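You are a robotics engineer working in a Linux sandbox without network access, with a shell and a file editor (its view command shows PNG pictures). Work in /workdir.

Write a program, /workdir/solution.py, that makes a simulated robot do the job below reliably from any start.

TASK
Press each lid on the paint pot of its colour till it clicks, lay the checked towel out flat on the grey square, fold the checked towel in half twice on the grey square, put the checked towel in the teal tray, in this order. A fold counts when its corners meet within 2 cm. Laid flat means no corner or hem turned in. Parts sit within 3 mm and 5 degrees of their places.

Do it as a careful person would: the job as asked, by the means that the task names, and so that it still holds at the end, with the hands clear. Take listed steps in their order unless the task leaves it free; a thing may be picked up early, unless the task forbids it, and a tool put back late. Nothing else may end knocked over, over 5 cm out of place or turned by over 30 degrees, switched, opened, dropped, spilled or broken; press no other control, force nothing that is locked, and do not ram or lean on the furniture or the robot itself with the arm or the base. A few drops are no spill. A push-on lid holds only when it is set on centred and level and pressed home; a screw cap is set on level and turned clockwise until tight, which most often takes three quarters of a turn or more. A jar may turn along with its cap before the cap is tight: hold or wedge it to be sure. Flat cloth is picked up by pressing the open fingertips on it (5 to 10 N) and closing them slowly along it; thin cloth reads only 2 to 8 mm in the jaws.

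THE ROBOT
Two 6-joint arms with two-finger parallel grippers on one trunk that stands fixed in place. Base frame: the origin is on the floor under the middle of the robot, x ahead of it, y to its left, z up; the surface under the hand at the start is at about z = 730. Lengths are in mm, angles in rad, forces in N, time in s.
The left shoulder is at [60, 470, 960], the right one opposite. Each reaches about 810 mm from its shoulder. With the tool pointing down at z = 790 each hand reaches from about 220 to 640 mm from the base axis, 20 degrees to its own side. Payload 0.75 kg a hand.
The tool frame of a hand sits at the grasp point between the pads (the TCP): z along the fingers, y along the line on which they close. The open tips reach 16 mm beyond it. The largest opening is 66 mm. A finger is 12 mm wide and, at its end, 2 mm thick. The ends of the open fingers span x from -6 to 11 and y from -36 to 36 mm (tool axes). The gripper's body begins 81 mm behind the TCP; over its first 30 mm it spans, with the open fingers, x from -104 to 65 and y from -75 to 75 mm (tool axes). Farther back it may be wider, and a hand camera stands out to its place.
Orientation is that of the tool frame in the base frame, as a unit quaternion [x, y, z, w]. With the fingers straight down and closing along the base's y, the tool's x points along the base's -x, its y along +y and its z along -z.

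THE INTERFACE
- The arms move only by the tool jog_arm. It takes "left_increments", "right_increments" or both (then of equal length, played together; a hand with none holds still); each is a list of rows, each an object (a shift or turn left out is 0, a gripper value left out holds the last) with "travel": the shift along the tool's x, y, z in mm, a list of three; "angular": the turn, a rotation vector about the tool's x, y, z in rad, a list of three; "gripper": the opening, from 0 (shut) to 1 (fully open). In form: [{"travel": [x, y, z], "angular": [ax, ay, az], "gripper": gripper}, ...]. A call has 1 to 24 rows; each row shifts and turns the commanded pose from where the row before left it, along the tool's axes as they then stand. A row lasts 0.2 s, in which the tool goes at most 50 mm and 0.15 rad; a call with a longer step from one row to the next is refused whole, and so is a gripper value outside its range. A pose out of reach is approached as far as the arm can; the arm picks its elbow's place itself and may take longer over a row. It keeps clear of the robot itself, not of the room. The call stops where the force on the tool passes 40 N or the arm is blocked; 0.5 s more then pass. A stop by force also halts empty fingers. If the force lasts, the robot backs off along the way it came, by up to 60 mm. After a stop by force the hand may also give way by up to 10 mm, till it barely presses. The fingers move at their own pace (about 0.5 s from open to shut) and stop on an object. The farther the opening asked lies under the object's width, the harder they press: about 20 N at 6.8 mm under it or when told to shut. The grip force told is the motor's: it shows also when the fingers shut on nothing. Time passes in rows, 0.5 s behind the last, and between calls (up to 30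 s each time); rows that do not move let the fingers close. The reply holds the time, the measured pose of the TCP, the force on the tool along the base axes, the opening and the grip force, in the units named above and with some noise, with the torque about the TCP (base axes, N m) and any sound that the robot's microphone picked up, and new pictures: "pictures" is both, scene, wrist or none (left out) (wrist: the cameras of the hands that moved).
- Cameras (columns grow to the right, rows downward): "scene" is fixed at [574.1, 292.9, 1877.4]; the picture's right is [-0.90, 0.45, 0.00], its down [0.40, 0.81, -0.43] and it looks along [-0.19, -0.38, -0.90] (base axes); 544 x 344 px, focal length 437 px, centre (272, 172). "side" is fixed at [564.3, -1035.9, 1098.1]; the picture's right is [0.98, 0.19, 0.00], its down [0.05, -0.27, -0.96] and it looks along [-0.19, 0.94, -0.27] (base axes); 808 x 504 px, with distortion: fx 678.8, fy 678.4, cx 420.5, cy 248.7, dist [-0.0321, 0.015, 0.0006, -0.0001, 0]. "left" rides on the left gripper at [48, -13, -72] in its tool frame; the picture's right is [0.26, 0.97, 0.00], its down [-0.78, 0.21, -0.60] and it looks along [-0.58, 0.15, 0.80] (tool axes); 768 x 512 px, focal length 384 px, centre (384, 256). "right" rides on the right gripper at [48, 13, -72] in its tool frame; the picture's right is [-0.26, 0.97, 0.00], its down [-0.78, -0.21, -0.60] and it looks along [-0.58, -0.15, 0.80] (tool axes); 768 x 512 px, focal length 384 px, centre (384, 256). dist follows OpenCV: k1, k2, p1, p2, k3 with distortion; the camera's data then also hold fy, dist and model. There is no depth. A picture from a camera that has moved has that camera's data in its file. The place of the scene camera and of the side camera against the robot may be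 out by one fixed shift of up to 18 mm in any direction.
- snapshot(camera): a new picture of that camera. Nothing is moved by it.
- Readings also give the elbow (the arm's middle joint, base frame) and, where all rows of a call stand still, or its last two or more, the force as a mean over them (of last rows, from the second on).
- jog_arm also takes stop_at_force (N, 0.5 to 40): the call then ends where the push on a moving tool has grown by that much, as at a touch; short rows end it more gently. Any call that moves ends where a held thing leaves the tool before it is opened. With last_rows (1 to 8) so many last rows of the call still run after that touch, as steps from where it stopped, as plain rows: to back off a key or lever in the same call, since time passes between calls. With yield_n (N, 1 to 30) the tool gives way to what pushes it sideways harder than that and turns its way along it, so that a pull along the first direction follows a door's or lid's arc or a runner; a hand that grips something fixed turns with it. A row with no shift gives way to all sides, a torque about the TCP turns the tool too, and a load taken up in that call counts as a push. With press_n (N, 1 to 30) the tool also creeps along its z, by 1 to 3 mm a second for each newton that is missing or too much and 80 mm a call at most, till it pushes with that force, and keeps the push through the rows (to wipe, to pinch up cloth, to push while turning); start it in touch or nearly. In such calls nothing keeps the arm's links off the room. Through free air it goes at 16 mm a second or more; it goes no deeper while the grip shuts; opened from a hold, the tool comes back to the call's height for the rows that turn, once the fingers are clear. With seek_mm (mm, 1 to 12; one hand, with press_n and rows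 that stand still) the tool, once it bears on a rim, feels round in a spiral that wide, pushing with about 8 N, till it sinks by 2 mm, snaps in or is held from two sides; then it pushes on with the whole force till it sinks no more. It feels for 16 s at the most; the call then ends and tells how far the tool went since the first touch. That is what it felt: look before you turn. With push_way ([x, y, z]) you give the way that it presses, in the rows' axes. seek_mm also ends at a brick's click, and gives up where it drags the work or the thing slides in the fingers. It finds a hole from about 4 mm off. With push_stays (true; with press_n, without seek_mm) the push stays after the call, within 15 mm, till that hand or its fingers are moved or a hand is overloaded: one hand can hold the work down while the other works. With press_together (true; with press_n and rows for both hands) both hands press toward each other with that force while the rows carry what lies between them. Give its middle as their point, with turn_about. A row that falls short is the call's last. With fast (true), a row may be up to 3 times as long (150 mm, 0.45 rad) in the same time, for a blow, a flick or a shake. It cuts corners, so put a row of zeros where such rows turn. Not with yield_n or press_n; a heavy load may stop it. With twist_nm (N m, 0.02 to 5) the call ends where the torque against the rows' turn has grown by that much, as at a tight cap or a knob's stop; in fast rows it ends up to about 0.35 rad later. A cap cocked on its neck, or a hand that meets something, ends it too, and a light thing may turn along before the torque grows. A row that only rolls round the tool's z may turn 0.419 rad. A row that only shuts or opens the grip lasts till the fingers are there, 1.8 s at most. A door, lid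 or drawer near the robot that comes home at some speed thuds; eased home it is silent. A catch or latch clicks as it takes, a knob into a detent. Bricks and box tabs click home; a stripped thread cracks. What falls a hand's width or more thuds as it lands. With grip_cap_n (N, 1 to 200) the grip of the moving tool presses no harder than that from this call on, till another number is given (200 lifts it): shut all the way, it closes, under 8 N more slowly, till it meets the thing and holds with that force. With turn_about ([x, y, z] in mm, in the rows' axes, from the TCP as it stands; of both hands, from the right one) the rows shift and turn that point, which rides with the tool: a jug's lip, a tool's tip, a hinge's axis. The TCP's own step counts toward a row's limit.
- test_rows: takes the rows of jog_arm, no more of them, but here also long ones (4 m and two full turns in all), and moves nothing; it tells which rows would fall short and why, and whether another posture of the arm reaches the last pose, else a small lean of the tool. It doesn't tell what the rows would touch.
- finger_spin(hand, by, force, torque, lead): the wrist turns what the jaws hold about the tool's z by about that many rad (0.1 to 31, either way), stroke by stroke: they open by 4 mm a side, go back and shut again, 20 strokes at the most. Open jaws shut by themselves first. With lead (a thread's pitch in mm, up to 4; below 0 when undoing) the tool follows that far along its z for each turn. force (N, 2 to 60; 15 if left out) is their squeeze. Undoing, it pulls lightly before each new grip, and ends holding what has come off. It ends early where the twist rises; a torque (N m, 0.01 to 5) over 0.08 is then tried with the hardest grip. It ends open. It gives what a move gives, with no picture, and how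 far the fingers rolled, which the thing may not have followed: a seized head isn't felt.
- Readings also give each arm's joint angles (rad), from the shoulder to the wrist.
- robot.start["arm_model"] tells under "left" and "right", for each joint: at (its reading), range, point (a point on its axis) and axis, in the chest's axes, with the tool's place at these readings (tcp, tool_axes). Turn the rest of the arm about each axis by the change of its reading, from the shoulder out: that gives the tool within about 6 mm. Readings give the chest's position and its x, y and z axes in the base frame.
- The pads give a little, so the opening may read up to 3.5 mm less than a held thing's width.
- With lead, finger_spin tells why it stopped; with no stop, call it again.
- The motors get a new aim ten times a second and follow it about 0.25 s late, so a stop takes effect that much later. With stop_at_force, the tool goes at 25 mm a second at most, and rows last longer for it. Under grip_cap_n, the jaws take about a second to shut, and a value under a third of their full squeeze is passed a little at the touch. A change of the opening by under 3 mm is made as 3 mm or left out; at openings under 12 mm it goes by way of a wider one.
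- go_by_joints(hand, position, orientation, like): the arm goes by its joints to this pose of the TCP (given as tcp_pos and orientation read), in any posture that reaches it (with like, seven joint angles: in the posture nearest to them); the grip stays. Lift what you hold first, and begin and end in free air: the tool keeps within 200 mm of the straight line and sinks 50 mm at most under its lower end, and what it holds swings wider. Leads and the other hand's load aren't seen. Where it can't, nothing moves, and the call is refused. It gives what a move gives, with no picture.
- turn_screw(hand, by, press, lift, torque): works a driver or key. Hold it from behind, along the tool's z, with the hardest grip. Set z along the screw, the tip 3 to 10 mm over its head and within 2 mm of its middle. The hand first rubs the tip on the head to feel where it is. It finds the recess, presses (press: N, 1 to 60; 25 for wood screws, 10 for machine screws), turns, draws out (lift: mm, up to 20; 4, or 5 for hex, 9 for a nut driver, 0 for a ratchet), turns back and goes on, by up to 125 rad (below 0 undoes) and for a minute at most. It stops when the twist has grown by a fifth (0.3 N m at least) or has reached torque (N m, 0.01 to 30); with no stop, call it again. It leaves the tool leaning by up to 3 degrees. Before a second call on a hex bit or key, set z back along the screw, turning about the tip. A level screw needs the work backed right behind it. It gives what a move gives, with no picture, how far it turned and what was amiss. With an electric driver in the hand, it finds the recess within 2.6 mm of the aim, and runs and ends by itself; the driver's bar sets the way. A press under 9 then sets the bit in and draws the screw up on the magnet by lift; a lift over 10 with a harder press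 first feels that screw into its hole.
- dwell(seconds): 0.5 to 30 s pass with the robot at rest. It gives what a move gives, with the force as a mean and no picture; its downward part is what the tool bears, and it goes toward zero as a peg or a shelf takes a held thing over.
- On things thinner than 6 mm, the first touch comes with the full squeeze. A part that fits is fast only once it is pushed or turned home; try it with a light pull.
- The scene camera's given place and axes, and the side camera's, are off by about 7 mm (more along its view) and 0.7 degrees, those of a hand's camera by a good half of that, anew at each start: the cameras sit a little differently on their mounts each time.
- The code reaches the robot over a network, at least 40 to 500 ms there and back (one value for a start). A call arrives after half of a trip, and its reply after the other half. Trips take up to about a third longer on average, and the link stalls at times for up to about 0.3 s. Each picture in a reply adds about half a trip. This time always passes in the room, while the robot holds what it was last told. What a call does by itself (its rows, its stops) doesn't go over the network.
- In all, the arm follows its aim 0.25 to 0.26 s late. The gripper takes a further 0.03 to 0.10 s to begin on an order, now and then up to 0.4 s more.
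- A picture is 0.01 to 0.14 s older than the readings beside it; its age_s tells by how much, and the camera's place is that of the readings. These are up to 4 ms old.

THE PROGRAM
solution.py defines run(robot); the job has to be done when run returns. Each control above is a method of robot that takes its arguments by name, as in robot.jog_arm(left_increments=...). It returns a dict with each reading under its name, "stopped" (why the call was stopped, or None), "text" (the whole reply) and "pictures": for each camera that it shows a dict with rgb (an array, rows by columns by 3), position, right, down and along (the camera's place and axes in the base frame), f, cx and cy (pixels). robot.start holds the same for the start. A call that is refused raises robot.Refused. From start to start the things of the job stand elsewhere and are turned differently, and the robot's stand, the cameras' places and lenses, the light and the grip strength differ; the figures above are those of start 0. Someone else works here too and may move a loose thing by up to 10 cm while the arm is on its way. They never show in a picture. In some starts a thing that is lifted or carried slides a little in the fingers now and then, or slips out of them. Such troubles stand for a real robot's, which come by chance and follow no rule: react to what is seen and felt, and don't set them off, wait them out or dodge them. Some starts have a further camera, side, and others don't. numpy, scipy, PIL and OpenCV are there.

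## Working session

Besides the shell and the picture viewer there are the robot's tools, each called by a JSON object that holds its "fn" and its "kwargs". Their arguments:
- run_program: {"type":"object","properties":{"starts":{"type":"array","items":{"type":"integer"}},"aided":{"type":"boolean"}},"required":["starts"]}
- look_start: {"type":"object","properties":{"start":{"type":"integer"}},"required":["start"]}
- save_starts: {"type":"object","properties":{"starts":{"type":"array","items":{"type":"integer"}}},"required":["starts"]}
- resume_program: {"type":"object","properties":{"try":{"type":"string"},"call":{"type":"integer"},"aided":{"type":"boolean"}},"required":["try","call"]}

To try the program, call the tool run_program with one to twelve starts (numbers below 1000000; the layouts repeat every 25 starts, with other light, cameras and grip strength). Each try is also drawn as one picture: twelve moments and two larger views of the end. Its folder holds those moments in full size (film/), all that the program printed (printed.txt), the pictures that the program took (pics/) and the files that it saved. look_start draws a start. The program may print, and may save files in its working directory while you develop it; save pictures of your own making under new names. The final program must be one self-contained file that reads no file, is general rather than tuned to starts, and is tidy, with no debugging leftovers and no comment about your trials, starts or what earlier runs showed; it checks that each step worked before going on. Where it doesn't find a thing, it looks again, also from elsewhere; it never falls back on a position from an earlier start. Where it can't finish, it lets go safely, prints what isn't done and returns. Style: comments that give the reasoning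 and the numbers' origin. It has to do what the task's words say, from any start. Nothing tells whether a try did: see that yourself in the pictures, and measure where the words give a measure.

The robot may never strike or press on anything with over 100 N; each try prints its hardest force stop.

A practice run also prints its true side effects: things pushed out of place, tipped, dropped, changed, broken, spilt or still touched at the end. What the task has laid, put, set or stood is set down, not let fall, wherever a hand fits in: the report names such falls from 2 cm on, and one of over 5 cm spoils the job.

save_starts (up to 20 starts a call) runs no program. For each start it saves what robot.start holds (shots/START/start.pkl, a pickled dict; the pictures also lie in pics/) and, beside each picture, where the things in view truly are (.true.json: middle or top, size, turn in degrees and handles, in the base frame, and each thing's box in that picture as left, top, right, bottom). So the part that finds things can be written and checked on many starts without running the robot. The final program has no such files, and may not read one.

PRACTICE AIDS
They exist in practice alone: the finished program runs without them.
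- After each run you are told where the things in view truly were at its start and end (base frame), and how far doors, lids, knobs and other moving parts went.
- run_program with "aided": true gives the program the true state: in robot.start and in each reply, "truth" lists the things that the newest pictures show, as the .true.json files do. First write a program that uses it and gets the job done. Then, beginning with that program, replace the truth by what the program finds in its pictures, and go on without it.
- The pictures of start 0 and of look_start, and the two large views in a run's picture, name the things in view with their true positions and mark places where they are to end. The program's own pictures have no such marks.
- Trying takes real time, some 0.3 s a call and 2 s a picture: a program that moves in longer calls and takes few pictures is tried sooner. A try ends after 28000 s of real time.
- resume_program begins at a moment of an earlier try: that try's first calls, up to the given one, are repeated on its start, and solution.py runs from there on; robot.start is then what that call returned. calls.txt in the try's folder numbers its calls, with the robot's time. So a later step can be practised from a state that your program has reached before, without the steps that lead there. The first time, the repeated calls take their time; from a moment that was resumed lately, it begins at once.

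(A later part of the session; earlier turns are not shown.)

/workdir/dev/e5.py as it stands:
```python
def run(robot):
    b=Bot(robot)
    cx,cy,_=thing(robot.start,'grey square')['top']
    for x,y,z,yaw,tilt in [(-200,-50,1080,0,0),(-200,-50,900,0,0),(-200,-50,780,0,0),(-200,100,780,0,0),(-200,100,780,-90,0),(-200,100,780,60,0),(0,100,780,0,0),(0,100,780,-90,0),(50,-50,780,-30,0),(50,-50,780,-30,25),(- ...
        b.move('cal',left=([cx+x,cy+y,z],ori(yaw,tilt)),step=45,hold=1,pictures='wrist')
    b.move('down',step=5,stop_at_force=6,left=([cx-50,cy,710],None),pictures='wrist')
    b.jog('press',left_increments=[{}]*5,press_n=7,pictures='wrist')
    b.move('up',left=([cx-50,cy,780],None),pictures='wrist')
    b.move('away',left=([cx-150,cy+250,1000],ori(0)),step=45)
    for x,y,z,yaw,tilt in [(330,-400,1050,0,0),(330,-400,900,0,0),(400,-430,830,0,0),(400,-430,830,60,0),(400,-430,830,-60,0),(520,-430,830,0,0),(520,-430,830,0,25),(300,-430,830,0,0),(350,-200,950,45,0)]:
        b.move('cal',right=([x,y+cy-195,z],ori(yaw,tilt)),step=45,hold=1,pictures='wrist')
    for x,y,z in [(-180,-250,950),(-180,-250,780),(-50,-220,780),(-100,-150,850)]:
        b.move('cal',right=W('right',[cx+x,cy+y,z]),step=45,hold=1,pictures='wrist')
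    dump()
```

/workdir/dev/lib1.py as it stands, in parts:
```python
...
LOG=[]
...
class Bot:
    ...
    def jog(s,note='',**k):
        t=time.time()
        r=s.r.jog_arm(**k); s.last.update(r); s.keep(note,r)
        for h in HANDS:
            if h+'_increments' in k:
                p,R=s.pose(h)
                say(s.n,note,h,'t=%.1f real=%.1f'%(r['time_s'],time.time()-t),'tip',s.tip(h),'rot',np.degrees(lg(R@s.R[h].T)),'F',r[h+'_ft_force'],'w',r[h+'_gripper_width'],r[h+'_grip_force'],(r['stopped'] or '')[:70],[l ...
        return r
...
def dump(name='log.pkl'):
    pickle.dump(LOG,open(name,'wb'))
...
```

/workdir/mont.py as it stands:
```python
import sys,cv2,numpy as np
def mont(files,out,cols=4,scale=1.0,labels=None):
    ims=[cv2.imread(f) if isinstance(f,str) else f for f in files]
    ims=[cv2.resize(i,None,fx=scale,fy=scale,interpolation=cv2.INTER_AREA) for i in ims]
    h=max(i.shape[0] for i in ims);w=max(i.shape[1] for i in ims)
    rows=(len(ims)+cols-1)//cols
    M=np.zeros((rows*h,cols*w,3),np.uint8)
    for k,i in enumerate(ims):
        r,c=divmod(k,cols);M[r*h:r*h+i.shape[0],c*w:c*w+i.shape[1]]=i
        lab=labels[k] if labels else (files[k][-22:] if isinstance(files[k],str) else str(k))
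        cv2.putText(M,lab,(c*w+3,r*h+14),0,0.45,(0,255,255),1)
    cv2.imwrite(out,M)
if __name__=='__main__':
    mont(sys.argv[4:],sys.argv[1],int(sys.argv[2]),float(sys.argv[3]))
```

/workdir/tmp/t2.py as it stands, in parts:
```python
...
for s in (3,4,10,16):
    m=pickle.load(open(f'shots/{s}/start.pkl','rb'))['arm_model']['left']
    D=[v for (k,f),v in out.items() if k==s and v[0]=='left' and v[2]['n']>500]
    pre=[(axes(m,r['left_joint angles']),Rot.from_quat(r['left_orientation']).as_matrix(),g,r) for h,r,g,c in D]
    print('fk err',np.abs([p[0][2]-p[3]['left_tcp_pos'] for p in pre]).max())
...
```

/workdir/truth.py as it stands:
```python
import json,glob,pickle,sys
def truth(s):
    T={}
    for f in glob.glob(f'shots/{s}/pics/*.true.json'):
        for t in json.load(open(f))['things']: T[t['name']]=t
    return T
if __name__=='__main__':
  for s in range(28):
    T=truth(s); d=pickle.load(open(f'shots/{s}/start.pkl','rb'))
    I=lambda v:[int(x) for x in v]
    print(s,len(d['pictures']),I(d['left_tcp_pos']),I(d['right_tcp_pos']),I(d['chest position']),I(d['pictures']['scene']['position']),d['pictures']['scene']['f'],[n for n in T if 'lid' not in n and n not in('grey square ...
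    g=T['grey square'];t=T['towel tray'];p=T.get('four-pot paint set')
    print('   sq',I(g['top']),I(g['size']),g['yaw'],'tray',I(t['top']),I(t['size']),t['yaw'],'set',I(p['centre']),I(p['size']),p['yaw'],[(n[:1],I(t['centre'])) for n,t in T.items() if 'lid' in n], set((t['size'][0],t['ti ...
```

View /workdir/tmp/a.png

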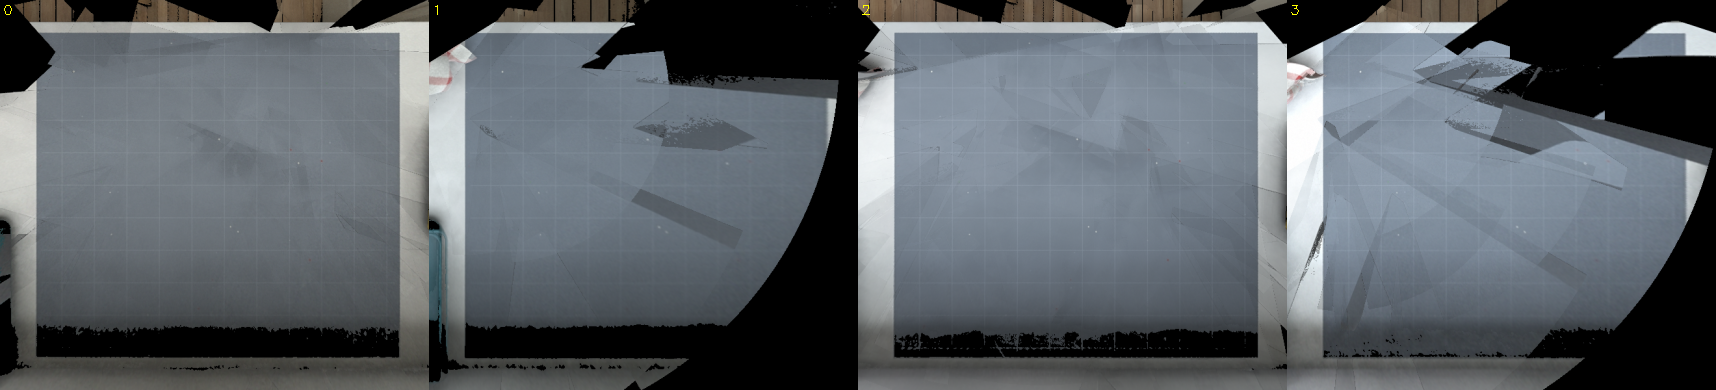

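```bash
cd /workdir; mkdir -p src; cat > src/a_head.py <<'E'
"""Lids onto the paint pots; towel laid flat, folded twice and put in the tray.

Lengths are in mm and angles in degrees unless a name says otherwise. A hand's
pose is the point between its fingertips and the tool's axes, both as they
truly are: each arm is first calibrated on the grid of the grey square.
"""
import cv2
import numpy as np
from scipy import ndimage
from scipy.optimize import least_squares
from scipy.spatial.transform import Rotation

TABLE = 730.0
UP = np.array([0.0, 0.0, 1.0])
TIP = 16.0  # the fingertips lie this far beyond the TCP
OPEN = 66.0  # the widest opening

# Sizes of the things, measured in the pictures.
SQUARE = np.array([500.0, 560.0])  # the grey square, along x and y
GRID = 50.0  # the pitch of its grid ...
GRID_START = np.array([35.0, 40.0])  # ... and its first lines, from the near right corner


class Unfinished(Exception):
    """A step cannot be completed."""


# ---------------------------------------------------------------- geometry

def vec(*values):
    return np.array(values, float)


def at(xy, z):
    return vec(xy[0], xy[1], z)


def norm(v):
    return float(np.linalg.norm(v))


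def unit(v):
    return np.asarray(v, float) / max(norm(v), 1e-9)


def across(v):
    """The plane vector v turned a quarter turn to the left."""
    return vec(-v[1], v[0])


def bearing(v):
    return float(np.degrees(np.arctan2(v[1], v[0])))


def heading(angle):
    return vec(np.cos(np.radians(angle)), np.sin(np.radians(angle)))


def wrap(value, period=360.0):
    return (value + period / 2) % period - period / 2


def turn(rotvec):
    return Rotation.from_rotvec(rotvec).as_matrix()


def rotvec(matrix):
    return Rotation.from_matrix(matrix).as_rotvec()


def tool(yaw, lean=0.0, towards=None):
    """Tool axes with the hand camera facing yaw and the tips swung out by lean.

    The tips swing towards yaw unless told otherwise, which keeps both at one height.
    """
    axis = -across(heading(yaw if towards is None else towards))
    return (turn(at(axis, 0) * np.radians(lean)) @ turn(UP * np.radians(yaw))
            @ np.diag([-1.0, 1.0, -1.0]))


class View:
    """A picture with its camera's pose."""

    def __init__(self, picture):
        self.rgb = np.asarray(picture["rgb"])
        self.f = float(picture["f"])
        self.centre = vec(picture["cx"], picture["cy"]) - 0.5  # pixel middles are whole numbers here
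        self.position = np.array(picture["position"], float)
        self.axes = np.column_stack([picture["right"], picture["down"], picture["along"]]).astype(float)
        self.free = np.ones(self.rgb.shape[:2], bool)  # pixels that no finger hides

    def project(self, points):
        local = (np.asarray(points, float) - self.position) @ self.axes
        return local[..., :2] / np.maximum(local[..., 2:], 1e-3) * self.f + self.centre

    def rays(self, pixels):
        plane = (np.asarray(pixels, float) - self.centre) / self.f
        return np.concatenate([plane, np.ones_like(plane[..., :1])], -1) @ self.axes.T

    def on_plane(self, pixels, z):
        rays = self.rays(pixels)
        return self.position[:2] + rays[..., :2] * (z - self.position[2]) / np.minimum(rays[..., 2:], -1e-3)

    def pixels(self):
        rows, cols = np.indices(self.rgb.shape[:2])
        return np.dstack([cols, rows])

    def from_above(self, low, high, cell=1.0, z=TABLE):
        """The plane z between two corners, indexed [x, y], and which of its cells are seen."""
        x, y = np.meshgrid(np.arange(low[0], high[0], cell), np.arange(low[1], high[1], cell), indexing="ij")
        uv = np.clip(self.project(np.dstack([x, y, np.full_like(x, z)])), -9, 9999).astype(np.float32)
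        image = cv2.remap(self.rgb, uv, None, cv2.INTER_LINEAR, borderMode=cv2.BORDER_REPLICATE)
        seen = cv2.remap(self.free.astype(np.uint8), uv, None, cv2.INTER_NEAREST) > 0
        return image.astype(np.float32), seen


E
cat > src/b_arm.py <<'E'
# ---------------------------------------------------------------- the arms

JOINTS = [0, 1, 3, 4, 5, 6]  # the third of the seven readings belongs to no joint
# How far off the calibration's unknowns are likely to be: six joint zeros, the
# hand camera's turn and shift on its mount, and the shift of the whole arm.
SPREAD = np.r_[np.radians([1.5, 0.5, 0.6, 3, 2.5, 3]), np.radians([0.4] * 3), [4.0] * 3, 15, 15, 1.5]


class Arm:
    """One arm's kinematics, and the errors that lie between its readings and the truth."""

    def __init__(self, name, start):
        model = start["arm_model"][name]
        chest = np.array(start["chest position"], float)
        self.name = name
        self.axis = np.array([unit(model["axis"][j]) for j in JOINTS])
        self.point = np.array([model["point"][j] for j in JOINTS]) + chest
        self.zero = np.array([model["at"][j] for j in JOINTS])
        self.range = np.array([model["range"][j] for j in JOINTS])
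        self.tcp = np.array(model["tcp"]) + chest
        self.axes = Rotation.from_matrix(model["tool_axes"]).as_matrix()
        self.shoulder = self.point[1]
        self.error = np.zeros(len(SPREAD))
        self.sightings = []
        self.update(start)

    def update(self, reply):
        self.read_tcp = np.array(reply[self.name + "_tcp_pos"], float)
        self.read_axes = Rotation.from_quat(reply[self.name + "_orientation"]).as_matrix()
        self.joints = np.array(reply[self.name + "_joint angles"], float)[JOINTS]
        self.width = reply[self.name + "_gripper_width"]
        self.squeeze = reply[self.name + "_grip_force"]
        self.force = np.array(reply[self.name + "_ft_force"], float)

    def forward(self, joints):
        """The TCP, the tool's axes and the Jacobian at these joint angles."""
        spin, shift, axes, points = np.eye(3), np.zeros(3), [], []
        steps = turn(self.axis * (joints - self.zero)[:, None])
        for axis, point, step in zip(self.axis, self.point, steps):
            axes.append(spin @ axis)
            points.append(spin @ point + shift)
            shift = shift + spin @ (point - step @ point)
            spin = spin @ step
        tcp = spin @ self.tcp + shift
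        return tcp, spin @ self.axes, np.vstack([np.cross(axes, tcp - np.array(points)).T, np.transpose(axes)])

    def inverse(self, tcp, axes):
        """Joint angles for a pose, elbow up, or None where it is out of reach."""
        way = tcp - 200 * axes[:, 2] - self.shoulder  # the wrist lies 200 mm behind the TCP
        waist = np.arctan2(way[1], way[0])
        roll = np.radians(wrap(bearing(axes[:2, 1]) - 90 - np.degrees(waist)))
        joints = vec(waist * self.axis[0, 2], 0.4, 1.7, 0, 1.0, roll * -self.axis[0, 2])
        weight = np.repeat([1.0, 200.0], 3)
        for _ in range(40):
            here, here_axes, jacobian = self.forward(joints)
            miss = np.r_[tcp - here, rotvec(axes @ here_axes.T)] * weight
            if norm(miss) < 0.02:
                inside = np.all((joints > self.range[:, 0]) & (joints < self.range[:, 1]))
                return joints if inside else None
            jacobian = jacobian * weight[:, None]
            step = np.linalg.solve(jacobian.T @ jacobian + 4 * np.eye(6), jacobian.T @ miss)
            joints = joints + step * min(1.0, 0.4 / np.abs(step).max())
        return None

    def correction(self, joints, error=None):
        """The turn and shift that take a read pose to the true one at these joint angles."""
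        error = self.error if error is None else error
        tcp, axes, _ = self.forward(joints)
        true_tcp, true_axes, _ = self.forward(joints + error[:6])
        spin = true_axes @ axes.T
        return spin, true_tcp + error[12:] - spin @ tcp

    def pose(self):
        spin, shift = self.correction(self.joints)
        axes = spin @ self.read_axes
        return spin @ self.read_tcp + shift + TIP * axes[:, 2], axes

    @property
    def tip(self):
        return self.pose()[0]

    def as_read(self, tip, axes):
        """What TCP and axes will read when the hand truly has this pose."""
        tcp = tip - TIP * axes[:, 2]
        joints = self.inverse(tcp - self.error[12:], axes)
        spin, shift = self.correction(self.joints if joints is None else joints - self.error[:6])
        return spin.T @ (tcp - shift), spin.T @ axes

    def lean_for(self, tip, towards=None):
        """The least lean with which the arm reaches tip.

        The links are 606 mm long together; short of 580 the elbow keeps enough bend to be steered.
        """
        towards = self.bearing(tip) if towards is None else towards
        stretch = [norm(tip - (200 + TIP) * tool(towards, lean)[:, 2] - self.shoulder) for lean in range(71)]
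        return next((lean for lean, s in enumerate(stretch) if s < 580), int(np.argmin(stretch)))

    def bearing(self, point):
        return bearing(np.asarray(point)[:2] - self.shoulder[:2])

    def reaching(self, tip, yaw=None):
        """A pose at tip, as upright as the reach allows."""
        towards = self.bearing(tip)
        return tip, tool(towards if yaw is None else yaw, self.lean_for(tip), towards)

    def camera(self, reading, error=None):
        """The hand camera's true position and axes, from the readings that came with a picture."""
        error = self.error if error is None else error
        joints, hand_axes, position, axes = reading
        spin, shift = self.correction(joints, error)
        return (spin @ (position + hand_axes @ error[9:12]) + shift,
                spin @ turn(hand_axes @ error[6:9]) @ axes)

    def view(self, picture):
        """A hand camera's picture with its true pose, and the fingers masked out."""
        view = View(picture)
        view.reading = (self.joints, self.read_axes, view.position, view.axes)
        view.position, view.axes = self.camera(view.reading)
        view.tip, view.hand_axes = self.pose()
        hidden = np.zeros(view.free.shape, np.uint8)
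        for side in (-1, 1):
            # A finger's hull from its tip back to the camera's level: x, y beyond the inner face, z.
            hull = [(x, side * (self.width / 2 + y), z - TIP)
                    for z, xs, ys in FINGER for x in xs for y in ys]
            local = (view.tip + np.array(hull) @ view.hand_axes.T - view.position) @ view.axes
            edges = np.concatenate([local + (other - local) * t for other in local for t in np.linspace(0, 1, 9)])
            edges = edges[edges[:, 2] > 4]
            outline = edges[:, :2] / edges[:, 2:] * view.f + view.centre
            cv2.fillConvexPoly(hidden, cv2.convexHull(outline.astype(np.int32)), 1)
        view.free = hidden == 0
        return view

    def calibrate(self, reading=None, position=None, axes=None):
        """Refit the errors, with one more sighting of where the camera truly was."""
        if reading is not None:
            self.sightings.append((reading, position, axes))

        def misses(scaled):
            out = [scaled]
            for reading, position, axes in self.sightings:
                model_position, model_axes = self.camera(reading, scaled * SPREAD)
                # The grid gives the camera to about 0.5 mm and 0.1 degrees.
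                out += [(model_position - position) / 0.5, np.degrees(rotvec(model_axes @ axes.T)) / 0.1]
            return np.concatenate(out)

        self.error = least_squares(misses, self.error / SPREAD, loss="soft_l1", f_scale=3.0).x * SPREAD


# The fingers widen from the tips to their roots: tool z, then the spans in x and y.
FINGER = [(17.5, (-7.5, 9), (-1.5, 4)), (-45, (-34, 36), (-1.5, 24)), (-80, (-34, 36), (-1.5, 40))]


class Rig:
    """Both arms, moved by their true poses."""

    def __init__(self, robot):
        self.robot = robot
        self.left, self.right = Arm("left", robot.start), Arm("right", robot.start)
        self.corner = None  # the grey square's near right corner

    def jog(self, rows, **options):
        """Play rows, given for each arm, in calls of at most 24."""
        count = max(len(r) for r in rows.values())
        for first in range(0, count, 24):
            reply = self.robot.jog_arm(
                **{arm.name + "_increments": r[first:first + 24] for arm, r in rows.items()}, **options)
            self.left.update(reply)
            self.right.update(reply)
            trace(self, rows, reply, options)
            if reply["stopped"]:
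                break
        return reply

    def move(self, paths, step=45.0, width=None, rest=0, **options):
        """Take each arm through its poses, starting from where it is read to be.

        The arms pass their n-th poses together; step is the most that a row of 0.2 s goes.
        """
        paths = {arm: [arm.as_read(*pose) for pose in (path if isinstance(path, list) else [path])]
                 for arm, path in paths.items()}
        here = {arm: (arm.read_tcp, arm.read_axes) for arm in paths}
        rows = {arm: [] for arm in paths}
        for leg in range(max(len(path) for path in paths.values())):
            goal = {arm: path[min(leg, len(path) - 1)] for arm, path in paths.items()}
            change = {arm: (goal[arm][0] - here[arm][0], self.swing(arm, here[arm], goal[arm])) for arm in paths}
            count = int(max(np.ceil(max(norm(shift) / step, norm(spin) / 0.14, 0.5))
                            for shift, spin in change.values()))
            for arm, (shift, spin) in change.items():
                for k in range(count):
                    axes = here[arm][1] @ turn(spin * k / count)
                    rows[arm].append({"travel": (axes.T @ shift / count).tolist(),
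                                      "angular": (spin / count).tolist()})
            here = goal
        for arm_rows in rows.values():
            arm_rows += [{} for _ in range(rest)]
            if width is not None:
                arm_rows[0]["gripper"] = width / OPEN
        return self.jog(rows, **options)

    @staticmethod
    def swing(arm, start, end):
        """The turn between two poses in tool axes, the long way round if the wrist's stop is in the short one."""
        spin = rotvec(start[1].T @ end[1])
        if norm(spin) > 1.2:
            rolls = [wrap(bearing(axes[:2, 1]) - 90 - arm.bearing(tcp)) for tcp, axes in (start, end)]
            needed = rolls[1] - rolls[0] + arm.bearing(end[0]) - arm.bearing(start[0])
            if abs(needed + np.degrees(spin[2])) > 180:
                spin = spin * (1 - 2 * np.pi / norm(spin))
        return spin

    def settle(self, poses, within=2.0, degrees=1.0, tries=5, **options):
        """Joint friction leaves a hand some mm short: ask for the rest until it is there."""
        for attempt in range(tries + 1):
            off = {}
            for arm, (tip, axes) in poses.items():
                here, here_axes = arm.pose()
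                if norm(tip - here) > within or np.degrees(norm(rotvec(axes @ here_axes.T))) > degrees:
                    off[arm] = (tip, axes)
            if not off or attempt == tries:
                return not off
            self.move(off, step=20.0, **options)

    def grip(self, arms, *widths, **options):
        return self.jog({arm: [{"gripper": w / OPEN} for w in widths] for arm in arms}, **options)

    def look(self, arm):
        """A picture from a hand at rest."""
        reply = self.jog({arm: [{}]}, pictures="wrist")
        return arm.view(reply["pictures"][arm.name])

    def overview(self):
        return View(self.robot.snapshot(camera="scene")["pictures"]["scene"])


E
cat > src/c_square.py <<'E'
# ---------------------------------------------------------------- the grey square and calibration

def white_of(pixels):
    """The colour of white under this light: the mean of the brighter, nearly grey pixels."""
    pixels = pixels.reshape(-1, 3)
    level = pixels.mean(1)
    greyish = (np.ptp(pixels, axis=1) < 0.22 * level) & (pixels.max(1) < 252)
    if greyish.sum() < 50:
        return np.full(3, 200.0)
    pixels, level = pixels[greyish], level[greyish]
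    return pixels[level >= np.percentile(level, 70)].mean(0)


def rim_score(image, seen):
    """For each cell, how well the square's rim fits with its near right corner there.

    The square is blue-grey and the counter around it half as bright again.
    The image has cells of 2 mm.
    """
    level = np.log(cv2.GaussianBlur(image, (0, 0), 0.8).mean(2) + 5)
    colour = np.log(cv2.GaussianBlur(image / white_of(image[seen]), (0, 0), 1.5) + 0.02)
    blue, green = colour[..., 2] - colour[..., 0], colour[..., 1] - colour[..., 0]
    grey = seen & (blue > 0.06) & (blue < 0.45) & (green < 0.25)
    size = (SQUARE / 2).astype(int)
    score = np.zeros(level.shape)
    for axis, inward in ((0, 1), (1, 1), (1, -1)):  # the far rim lies in the wall's shadow
        inner, outer = (np.roll(level, -k * inward, axis) for k in (3, -3))
        rim = np.roll(grey, -3 * inward, axis) & np.roll(seen, 3 * inward, axis) & (outer - inner > 0.25)
        length = size[1 - axis]
        total = ndimage.uniform_filter1d(rim.astype(float), length, 1 - axis, mode="constant",
                                         origin=-(length // 2)) * length
        score += total if inward > 0 else ndimage.shift(total, (0, -size[1]), order=0)
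    return cv2.GaussianBlur(score, (0, 0), 1.5)


def find_square(view):
    """The square's near right corner in a picture of the whole counter, or None."""
    low = vec(50, -500)
    score = rim_score(*view.from_above(low, (900, 900), 2.0))
    best = np.unravel_index(np.argmax(score), score.shape)
    return low + 2.0 * np.array(best) if score[best] > 80 else None


def grid_points(view, corner):
    """Points on the square's faint grid lines, and the lines' directions, in pixels."""
    pixels = view.pixels()
    rays = view.rays(pixels)
    place = view.on_plane(pixels, TABLE) - corner
    usable = view.free & np.all((place > 0) & (place < SQUARE), 2)
    usable &= rays[..., 2] < -0.35 * np.linalg.norm(rays, axis=2)  # too flat a view blurs the lines
    smooth = cv2.GaussianBlur(view.rgb.astype(np.float32), (0, 0), 2) + 3
    blue, level = np.log(smooth[..., 2] / smooth[..., 0]), np.log(smooth.mean(2))
    if usable.sum() < 5000:
        return np.zeros((0, 2)), np.zeros((0, 2))
    sample = usable & (blue >= np.percentile(blue[usable], 70))  # the towel is never the bluer of the two
    usable &= (abs(blue - np.median(blue[sample])) < 0.09) & (abs(level - np.median(level[sample])) < 0.4)
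    usable = cv2.erode(cv2.morphologyEx(usable.astype(np.uint8), cv2.MORPH_CLOSE, np.ones((5, 5))),
                       np.ones((11, 11))) > 0
    if usable.sum() < 3000:
        return np.zeros((0, 2)), np.zeros((0, 2))

    # A bright line is a crest: curved down across itself, with no slope at its middle.
    light = cv2.GaussianBlur(np.log(view.rgb.astype(np.float32).mean(2) + 5), (0, 0), 1.3)
    du, dv = (cv2.Sobel(light, -1, *order) / 8 for order in ((1, 0), (0, 1)))
    uu, uv, vv = (cv2.Sobel(d, -1, *order) / 8 for d, order in ((du, (1, 0)), (du, (0, 1)), (dv, (0, 1))))
    crest = np.maximum(np.hypot((uu - vv) / 2, uv) - (uu + vv) / 2, 0)
    angle = 0.5 * np.arctan2(cv2.GaussianBlur(-uv * crest, (0, 0), 2.5),
                             cv2.GaussianBlur((vv - uu) / 2 * crest, (0, 0), 2.5))
    nu, nv = np.cos(angle), np.sin(angle)
    bend = -(uu * nu * nu + 2 * uv * nu * nv + vv * nv * nv)
    offset = (du * nu + dv * nv) / np.maximum(bend, 1e-9)
    on_line = usable & (bend > 3.7 * np.median(abs(uu[usable]))) & (abs(offset) < 0.6)  # 2.5 times the grain
    _, labels, stats, _ = cv2.connectedComponentsWithStats(on_line.astype(np.uint8))
    on_line &= (stats[:, 2:4].max(1) >= 10)[labels]
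    normal = np.column_stack([nu[on_line], nv[on_line]])
    points = pixels[on_line] + offset[on_line, None] * normal
    every = max(1, len(points) // 1500)
    return points[::every], (normal[:, ::-1] * (-1, 1))[::every]


def grid_pose(view, corner, search):
    """The camera's pose as the grid shows it, or None; with search, from a guess that is degrees off.

    The grid repeats, so the position is the one nearest to the view's own.
    """
    points, along = grid_points(view, corner)
    if len(points) < 300:
        return None

    def spread(rays, spin):  # where rays meet the table, per mm of the camera's height
        rays = rays @ turn(spin).T
        return rays[:, :2] / -rays[:, 2:]

    rays, still = view.rays(points), np.zeros(3)
    height = view.position[2] - TABLE
    way = spread(view.rays(points + along), still) - spread(rays, still)
    which = np.arange(len(points)), (abs(way[:, 0]) > abs(way[:, 1])).astype(int)  # the coordinate a line fixes
    if min(np.bincount(which[1], minlength=2)) < 80:
        return None
    pixel = height * np.linalg.norm(spread(view.rays(points + along[:, ::-1] * (1, -1)), still)
                                    - spread(rays, still), axis=1)
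    guess = np.r_[still, height, view.position[:2] - corner - GRID_START]
    if search:
        # The right turn and height make the lines periodic, wherever they lie.
        best, heights, fixed = 0.0, height + np.arange(-16, 17, max(2.0, 0.02 * height)), which[1][::4]
        angles = np.radians(np.arange(-10.5, 11, 1.5))
        for spin in np.stack(np.meshgrid(angles, angles, angles), -1).reshape(-1, 3):
            lines = spread(rays[::4], spin)[np.arange(len(fixed)), fixed]
            waves = np.exp((2j * np.pi / GRID * np.outer(heights, lines)).astype(np.complex64))
            sums = np.column_stack([waves[:, fixed == k].sum(1) for k in (0, 1)])
            strength = abs(sums).sum(1)
            if strength.max() > best:
                best, k = strength.max(), strength.argmax()
                guess = np.r_[spin, heights[k], -np.angle(sums[k]) * GRID / (2 * np.pi)]

    def misses(x):
        return wrap((spread(rays, x[:3]) * x[3] + x[4:])[which], GRID) / pixel

    for tolerance in (4.0, 1.5, 0.6):
        guess = least_squares(misses, guess, loss="cauchy", f_scale=tolerance, x_scale=[0.01] * 3 + [1] * 3).x
    if np.mean(abs(misses(guess)) < 1) < 0.75:
        return None
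    xy = view.position[:2] + wrap(guess[4:] + corner + GRID_START - view.position[:2], GRID)
    return at(xy, TABLE + guess[3]), turn(guess[:3]) @ view.axes


def count_squares(view, corner):
    """How many mm of whole grid squares a view's position is out by, told by the square's rim; or None."""
    low = corner - 160
    score = rim_score(*view.from_above(low, corner + SQUARE + 160, 2.0))
    steps = [vec(i, j) * GRID for i in range(-2, 3) for j in range(-2, 3)]
    scores = [score[tuple(((corner + s - low) / 2).round().astype(int))] for s in steps]
    second, best = np.argsort(scores)[-2:]
    return steps[best] if scores[best] > scores[second] + 12 else None


def calibrate(rig):
    """Find the square, then both arms' errors from their cameras' views of its grid.

    The poses differ in stretch, height, lean and roll, so that each joint's error shows by itself.
    """
    rig.corner = find_square(View(rig.robot.start["pictures"]["scene"]))
    if rig.corner is None:
        rig.move({rig.left: rig.left.reaching(vec(300, 470, 1050))})
        rig.corner = find_square(rig.overview())
    if rig.corner is None:
        rig.corner = find_square(rig.look(rig.left))
    if rig.corner is None:
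        raise Unfinished("the grey square is not to be seen")
    tours = {  # from the square's corner: x, y, height; then yaw and extra lean
        rig.left: [(110, 200, 250, -90, 0), (220, 140, 70, -40, 15), (300, 300, 80, -130, 0),
                   (110, 250, 70, 20, 0), (150, 400, 260, -20, -20)],
        rig.right: [(90, -60, 230, 80, 0), (120, 50, 110, 10, 0), (230, 20, 140, 140, 0),
                    (110, -170, 280, 75, 20), (200, -160, 190, 95, 0)]}
    for arm, tour in tours.items():
        for x, y, height, yaw, lean in tour + tour[:3]:
            if len(arm.sightings) == len(tour):
                break
            tip = at(rig.corner + (x, y), TABLE + height)
            rig.move({arm: (tip, tool(yaw, arm.lean_for(tip) + lean, arm.bearing(tip)))}, width=OPEN)
            view = rig.look(arm)
            found = grid_pose(view, rig.corner, search=len(arm.sightings) < 3)
            if found is None:
                continue
            if not arm.sightings:
                view.position, view.axes = found
                slip = count_squares(view, rig.corner)
                if slip is None:
                    continue
                found = view.position - at(slip, 0), view.axes
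                if arm is rig.left:  # this arm tells better than the scene camera where the square is
                    moved = (arm.camera(view.reading)[0] - found[0])[:2]
                    rig.corner, found = rig.corner + moved, (found[0] + at(moved, 0), found[1])
            arm.calibrate(view.reading, *found)
            say('cal', arm.name, rig.corner, np.degrees(arm.error[:9]), arm.error[9:], 'pred', view.position - found[0], np.degrees(rotvec(view.axes @ found[1].T)))
        if len(arm.sightings) < 3:
            raise Unfinished("the %s hand's camera does not make out the square's grid" % arm.name)


E
cat > dev/devlog.py <<'E'
import pickle, time, sys
np.set_printoptions(precision=1,suppress=True,linewidth=220)
_f=open('log.txt','w'); LOG=[]; _N=[0]; _T=[time.time()]
def say(*a): print(*a,file=_f,flush=True)
def trace(rig,rows,reply,options):
    _N[0]+=1; fr=sys._getframe(2); names=[]
    while fr and len(names)<3:
        if fr.f_code.co_name not in('jog','move','<module>'): names.append(fr.f_code.co_name)
        if fr.f_code.co_name=='run': break
        fr=fr.f_back
    for arm in rows:
        tip,R=arm.pose()
        say('#%d'%_N[0],'/'.join(names[::-1]),arm.name[0],'t=%.0f/%.0f'%(reply['time_s'],time.time()-_T[0]),tip,'roll %.1f lean %.0f'%(np.degrees(np.arcsin(R[2,1])),np.degrees(np.arccos(min(1,-R[2,2])))),'F',arm.force.round().astype(int),'w',arm.width,arm.squeeze,(reply['stopped'] or '')[:90],*[l[:170] for l in reply['text'].split('\n') if ('sound' in l or 'short' in l or 'click' in l or 'thud' in l)])
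    if reply.get('truth'): rig.truth={t['name']:t for t in reply['truth']} if not hasattr(rig,'truth') else {**rig.truth,**{t['name']:t for t in reply['truth']}}
_view=Arm.view; _V=[0]
def view(self,picture):
    v=_view(self,picture); _V[0]+=1
    with open('v%03d_%s.pkl'%(_N[0],self.name),'wb') as f:
        pickle.dump(dict(jpg=None,position=v.position,axes=v.axes,tip=v.tip,hand_axes=v.hand_axes,width=self.width,reading=v.reading,read_position=picture['position'],free=np.packbits(v.free),corner=_RIG[0].corner,truth=getattr(_RIG[0],'truth',None),png=cv2.imencode('.png',v.rgb[...,::-1])[1]),f)
    return v
Arm.view=view
_RIG=[None]; _init=Rig.__init__; _ov=Rig.overview
def init(self,robot):
    _init(self,robot); _RIG[0]=self
    if robot.start.get('truth'): self.truth={t['name']:t for t in robot.start['truth']}
Rig.__init__=init
def truth_towel(rig,note=''):
    r=rig.robot.snapshot(camera='scene'); _N[0]+=1
    rig.truth={**getattr(rig,'truth',{}),**{t['name']:t for t in r['truth']}}; t=rig.truth['checked towel']
    C=np.array(t['own_corners']); say('#%d'%_N[0],'TOWEL',note,C.astype(int).tolist(),t['lies_open'],t['top_z'],'edges',np.linalg.norm(C-np.roll(C,-1,0),axis=1))
    return C
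def save_state(rig):
    say('STATE',_N[0],repr(dict(corner=rig.corner.round(2).tolist(),left=rig.left.error.round(5).tolist(),right=rig.right.error.round(5).tolist())))
def load_state(rig,s):
    rig.corner=np.array(s['corner']);rig.left.error=np.array(s['left']);rig.right.error=np.array(s['right'])
E
cat > lib.py <<'E'
import glob,pickle,os,numpy as np,cv2
for _p in sorted(glob.glob('/workdir/src/*.py')): exec(compile(open(_p).read(),_p,'exec'))
np.set_printoptions(precision=1,suppress=True,linewidth=220)
say=print
def trace(*a): pass
from mont import mont
from truth import truth
def start(s): return pickle.load(open(f'/workdir/shots/{s}/start.pkl','rb'))
def loadview(f):
    d=pickle.load(open(f,'rb'));rgb=cv2.imdecode(d['png'],1)[...,::-1].copy()
    v=View(dict(rgb=rgb,f=383.7,cx=384,cy=256,position=d['position'],right=d['axes'][:,0],down=d['axes'][:,1],along=d['axes'][:,2]))
    v.free=np.unpackbits(d['free']).reshape(rgb.shape[:2])>0
    for k in('tip','hand_axes','width','reading','corner','truth'): setattr(v,k,d[k])
    return v
E
cat > tmp/t4.py <<'E'
from lib import *
import time
ims=[]
for s in range(28):
    d=start(s);T=truth(s);c=np.array(T['grey square']['top'][:2])-SQUARE/2
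    v=View(d['pictures']['scene']);low=vec(50,-500);sc=rim_score(*v.from_above(low,(900,900),2.0))
    f=find_square(v);print(s,None if f is None else f-c,int(sc.max()),d['pictures']['left']['f'],end=' | ')
    if s<6:
      for h in('left','right'):
        a=Arm(h,d);v=a.view(d['pictures'][h]);im=v.rgb[...,::-1].copy();im[~v.free,2]+=70;ims.append(im)
        q=a.inverse(a.read_tcp,a.read_axes)
        assert abs(q-a.joints).max()<0.01,(q,a.joints)
mont(ims,'tmp/a.png',4,0.5)
a=Arm('left',d);b=Arm('right',d)
for arm in(a,b):
  for yaw in(-150,-60,60,150):
    t=time.time();q=arm.inverse(vec(350,arm.shoulder[1]*0.6,800),tool(yaw));print(yaw,None if q is None else np.degrees(q),'%.3f'%(time.time()-t))
E
python3 -c "exec(open('tmp/t4.py').read())"
```

```text
0 [4. 3.] 391 383.7 | Traceback (most recent call last):
  File "<string>", line 1, in <module>
    exec(open('tmp/t4.py').read())
    ~~~~^^^^^^^^^^^^^^^^^^^^^^^^^^
  File "<string>", line 12, in <module>
AssertionError: (array([1.1, 0.7, 0.8, 0. , 1.7, 1.1]), array([1.1, 0.7, 0.8, 0. , 1.7, 1.1]))
```

View /workdir/tmp/a.png

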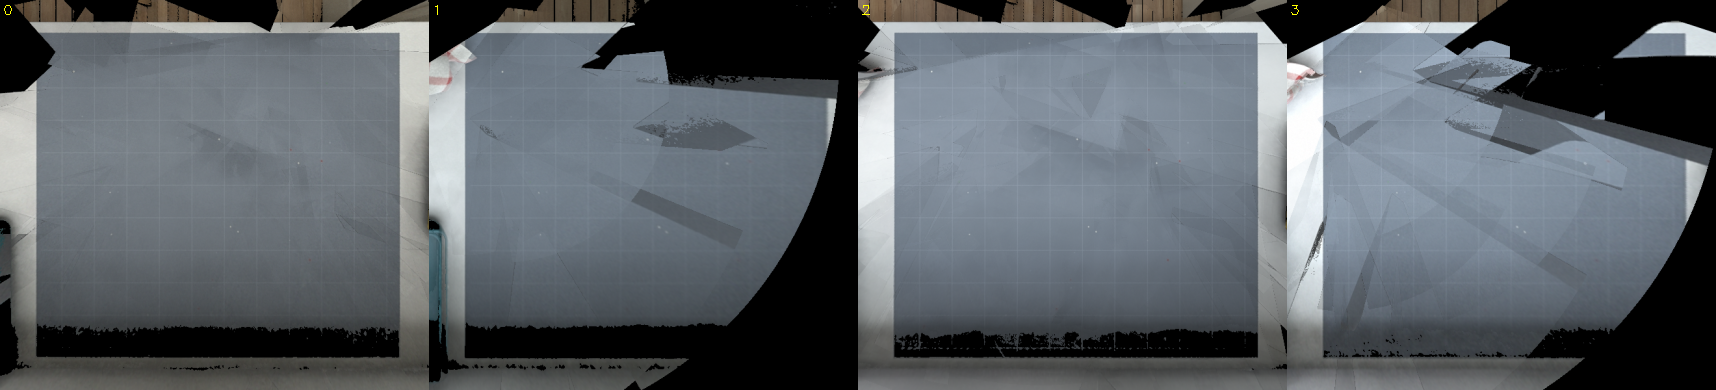

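```bash
cd /workdir; ls; ls src dev tmp runs; cat src/a_head.py
```

```text
dev
geo.py
lib.py
mont.py
pics
runs
shots
solution.py
src
start0
tmp
truth.py
dev:
devlog.py
e1.py
e2.py
e3.py
e4.py
e5.py
grid0.py
lib0.py
lib1.py

runs:
003_start0
004_start1
004_start3
004_start8
005_start0
005_start1
005_start23
005_start3
005_start7
005_start8
006_start3
007_start10
007_start16
007_start3
007_start4

src:
a_head.py
b_arm.py
c_square.py

tmp:
a.png
b.png
cal.pkl
h1scene.png
h1side.png
h23scene.png
h23side.png
scene.png
side.png
t1.py
t2.py
t3.py
t4.py
"""Lids onto the paint pots; towel laid flat, folded twice and put in the tray.

Lengths are in mm and angles in degrees unless a name says otherwise. A hand's
pose is the point between its fingertips and the tool's axes, both as they
truly are: each arm is first calibrated on the grid of the grey square.
"""
import cv2
import numpy as np
from scipy import ndimage
from scipy.optimize import least_squares
from scipy.spatial.transform import Rotation

TABLE = 730.0
UP = np.array([0.0, 0.0, 1.0])
TIP = 16.0  # the fingertips lie this far beyond the TCP
OPEN = 66.0  # the widest opening

# Sizes of the things, measured in the pictures.
SQUARE = np.array([500.0, 560.0])  # the grey square, along x and y
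GRID = 50.0  # the pitch of its grid ...
GRID_START = np.array([35.0, 40.0])  # ... and its first lines, from the near right corner


class Unfinished(Exception):
    """A step cannot be completed."""


# ---------------------------------------------------------------- geometry

def vec(*values):
    return np.array(values, float)


def at(xy, z):
    return vec(xy[0], xy[1], z)


def norm(v):
    return float(np.linalg.norm(v))


def unit(v):
    return np.asarray(v, float) / max(norm(v), 1e-9)


def across(v):
    """The plane vector v turned a quarter turn to the left."""
    return vec(-v[1], v[0])


def bearing(v):
    return float(np.degrees(np.arctan2(v[1], v[0])))


def heading(angle):
    return vec(np.cos(np.radians(angle)), np.sin(np.radians(angle)))


def wrap(value, period=360.0):
    return (value + period / 2) % period - period / 2


def turn(rotvec):
    return Rotation.from_rotvec(rotvec).as_matrix()


def rotvec(matrix):
    return Rotation.from_matrix(matrix).as_rotvec()


def tool(yaw, lean=0.0, towards=None):
    """Tool axes with the hand camera facing yaw and the tips swung out by lean.

    The tips swing towards yaw unless told otherwise, which keeps both at one height.
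    """
    axis = -across(heading(yaw if towards is None else towards))
    return (turn(at(axis, 0) * np.radians(lean)) @ turn(UP * np.radians(yaw))
            @ np.diag([-1.0, 1.0, -1.0]))


class View:
    """A picture with its camera's pose."""

    def __init__(self, picture):
        self.rgb = np.asarray(picture["rgb"])
        self.f = float(picture["f"])
        self.centre = vec(picture["cx"], picture["cy"]) - 0.5  # pixel middles are whole numbers here
        self.position = np.array(picture["position"], float)
        self.axes = np.column_stack([picture["right"], picture["down"], picture["along"]]).astype(float)
        self.free = np.ones(self.rgb.shape[:2], bool)  # pixels that no finger hides

    def project(self, points):
        local = (np.asarray(points, float) - self.position) @ self.axes
        return local[..., :2] / np.maximum(local[..., 2:], 1e-3) * self.f + self.centre

    def rays(self, pixels):
        plane = (np.asarray(pixels, float) - self.centre) / self.f
        return np.concatenate([plane, np.ones_like(plane[..., :1])], -1) @ self.axes.T

    def on_plane(self, pixels, z):
        rays = self.rays(pixels)
        return self.position[:2] + rays[..., :2] * (z - self.position[2]) / np.minimum(rays[..., 2:], -1e-3)

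    def pixels(self):
        rows, cols = np.indices(self.rgb.shape[:2])
        return np.dstack([cols, rows])

    def from_above(self, low, high, cell=1.0, z=TABLE):
        """The plane z between two corners, indexed [x, y], and which of its cells are seen."""
        x, y = np.meshgrid(np.arange(low[0], high[0], cell), np.arange(low[1], high[1], cell), indexing="ij")
        uv = np.clip(self.project(np.dstack([x, y, np.full_like(x, z)])), -9, 9999).astype(np.float32)
        image = cv2.remap(self.rgb, uv, None, cv2.INTER_LINEAR, borderMode=cv2.BORDER_REPLICATE)
        seen = cv2.remap(self.free.astype(np.uint8), uv, None, cv2.INTER_NEAREST) > 0
        return image.astype(np.float32), seen
```

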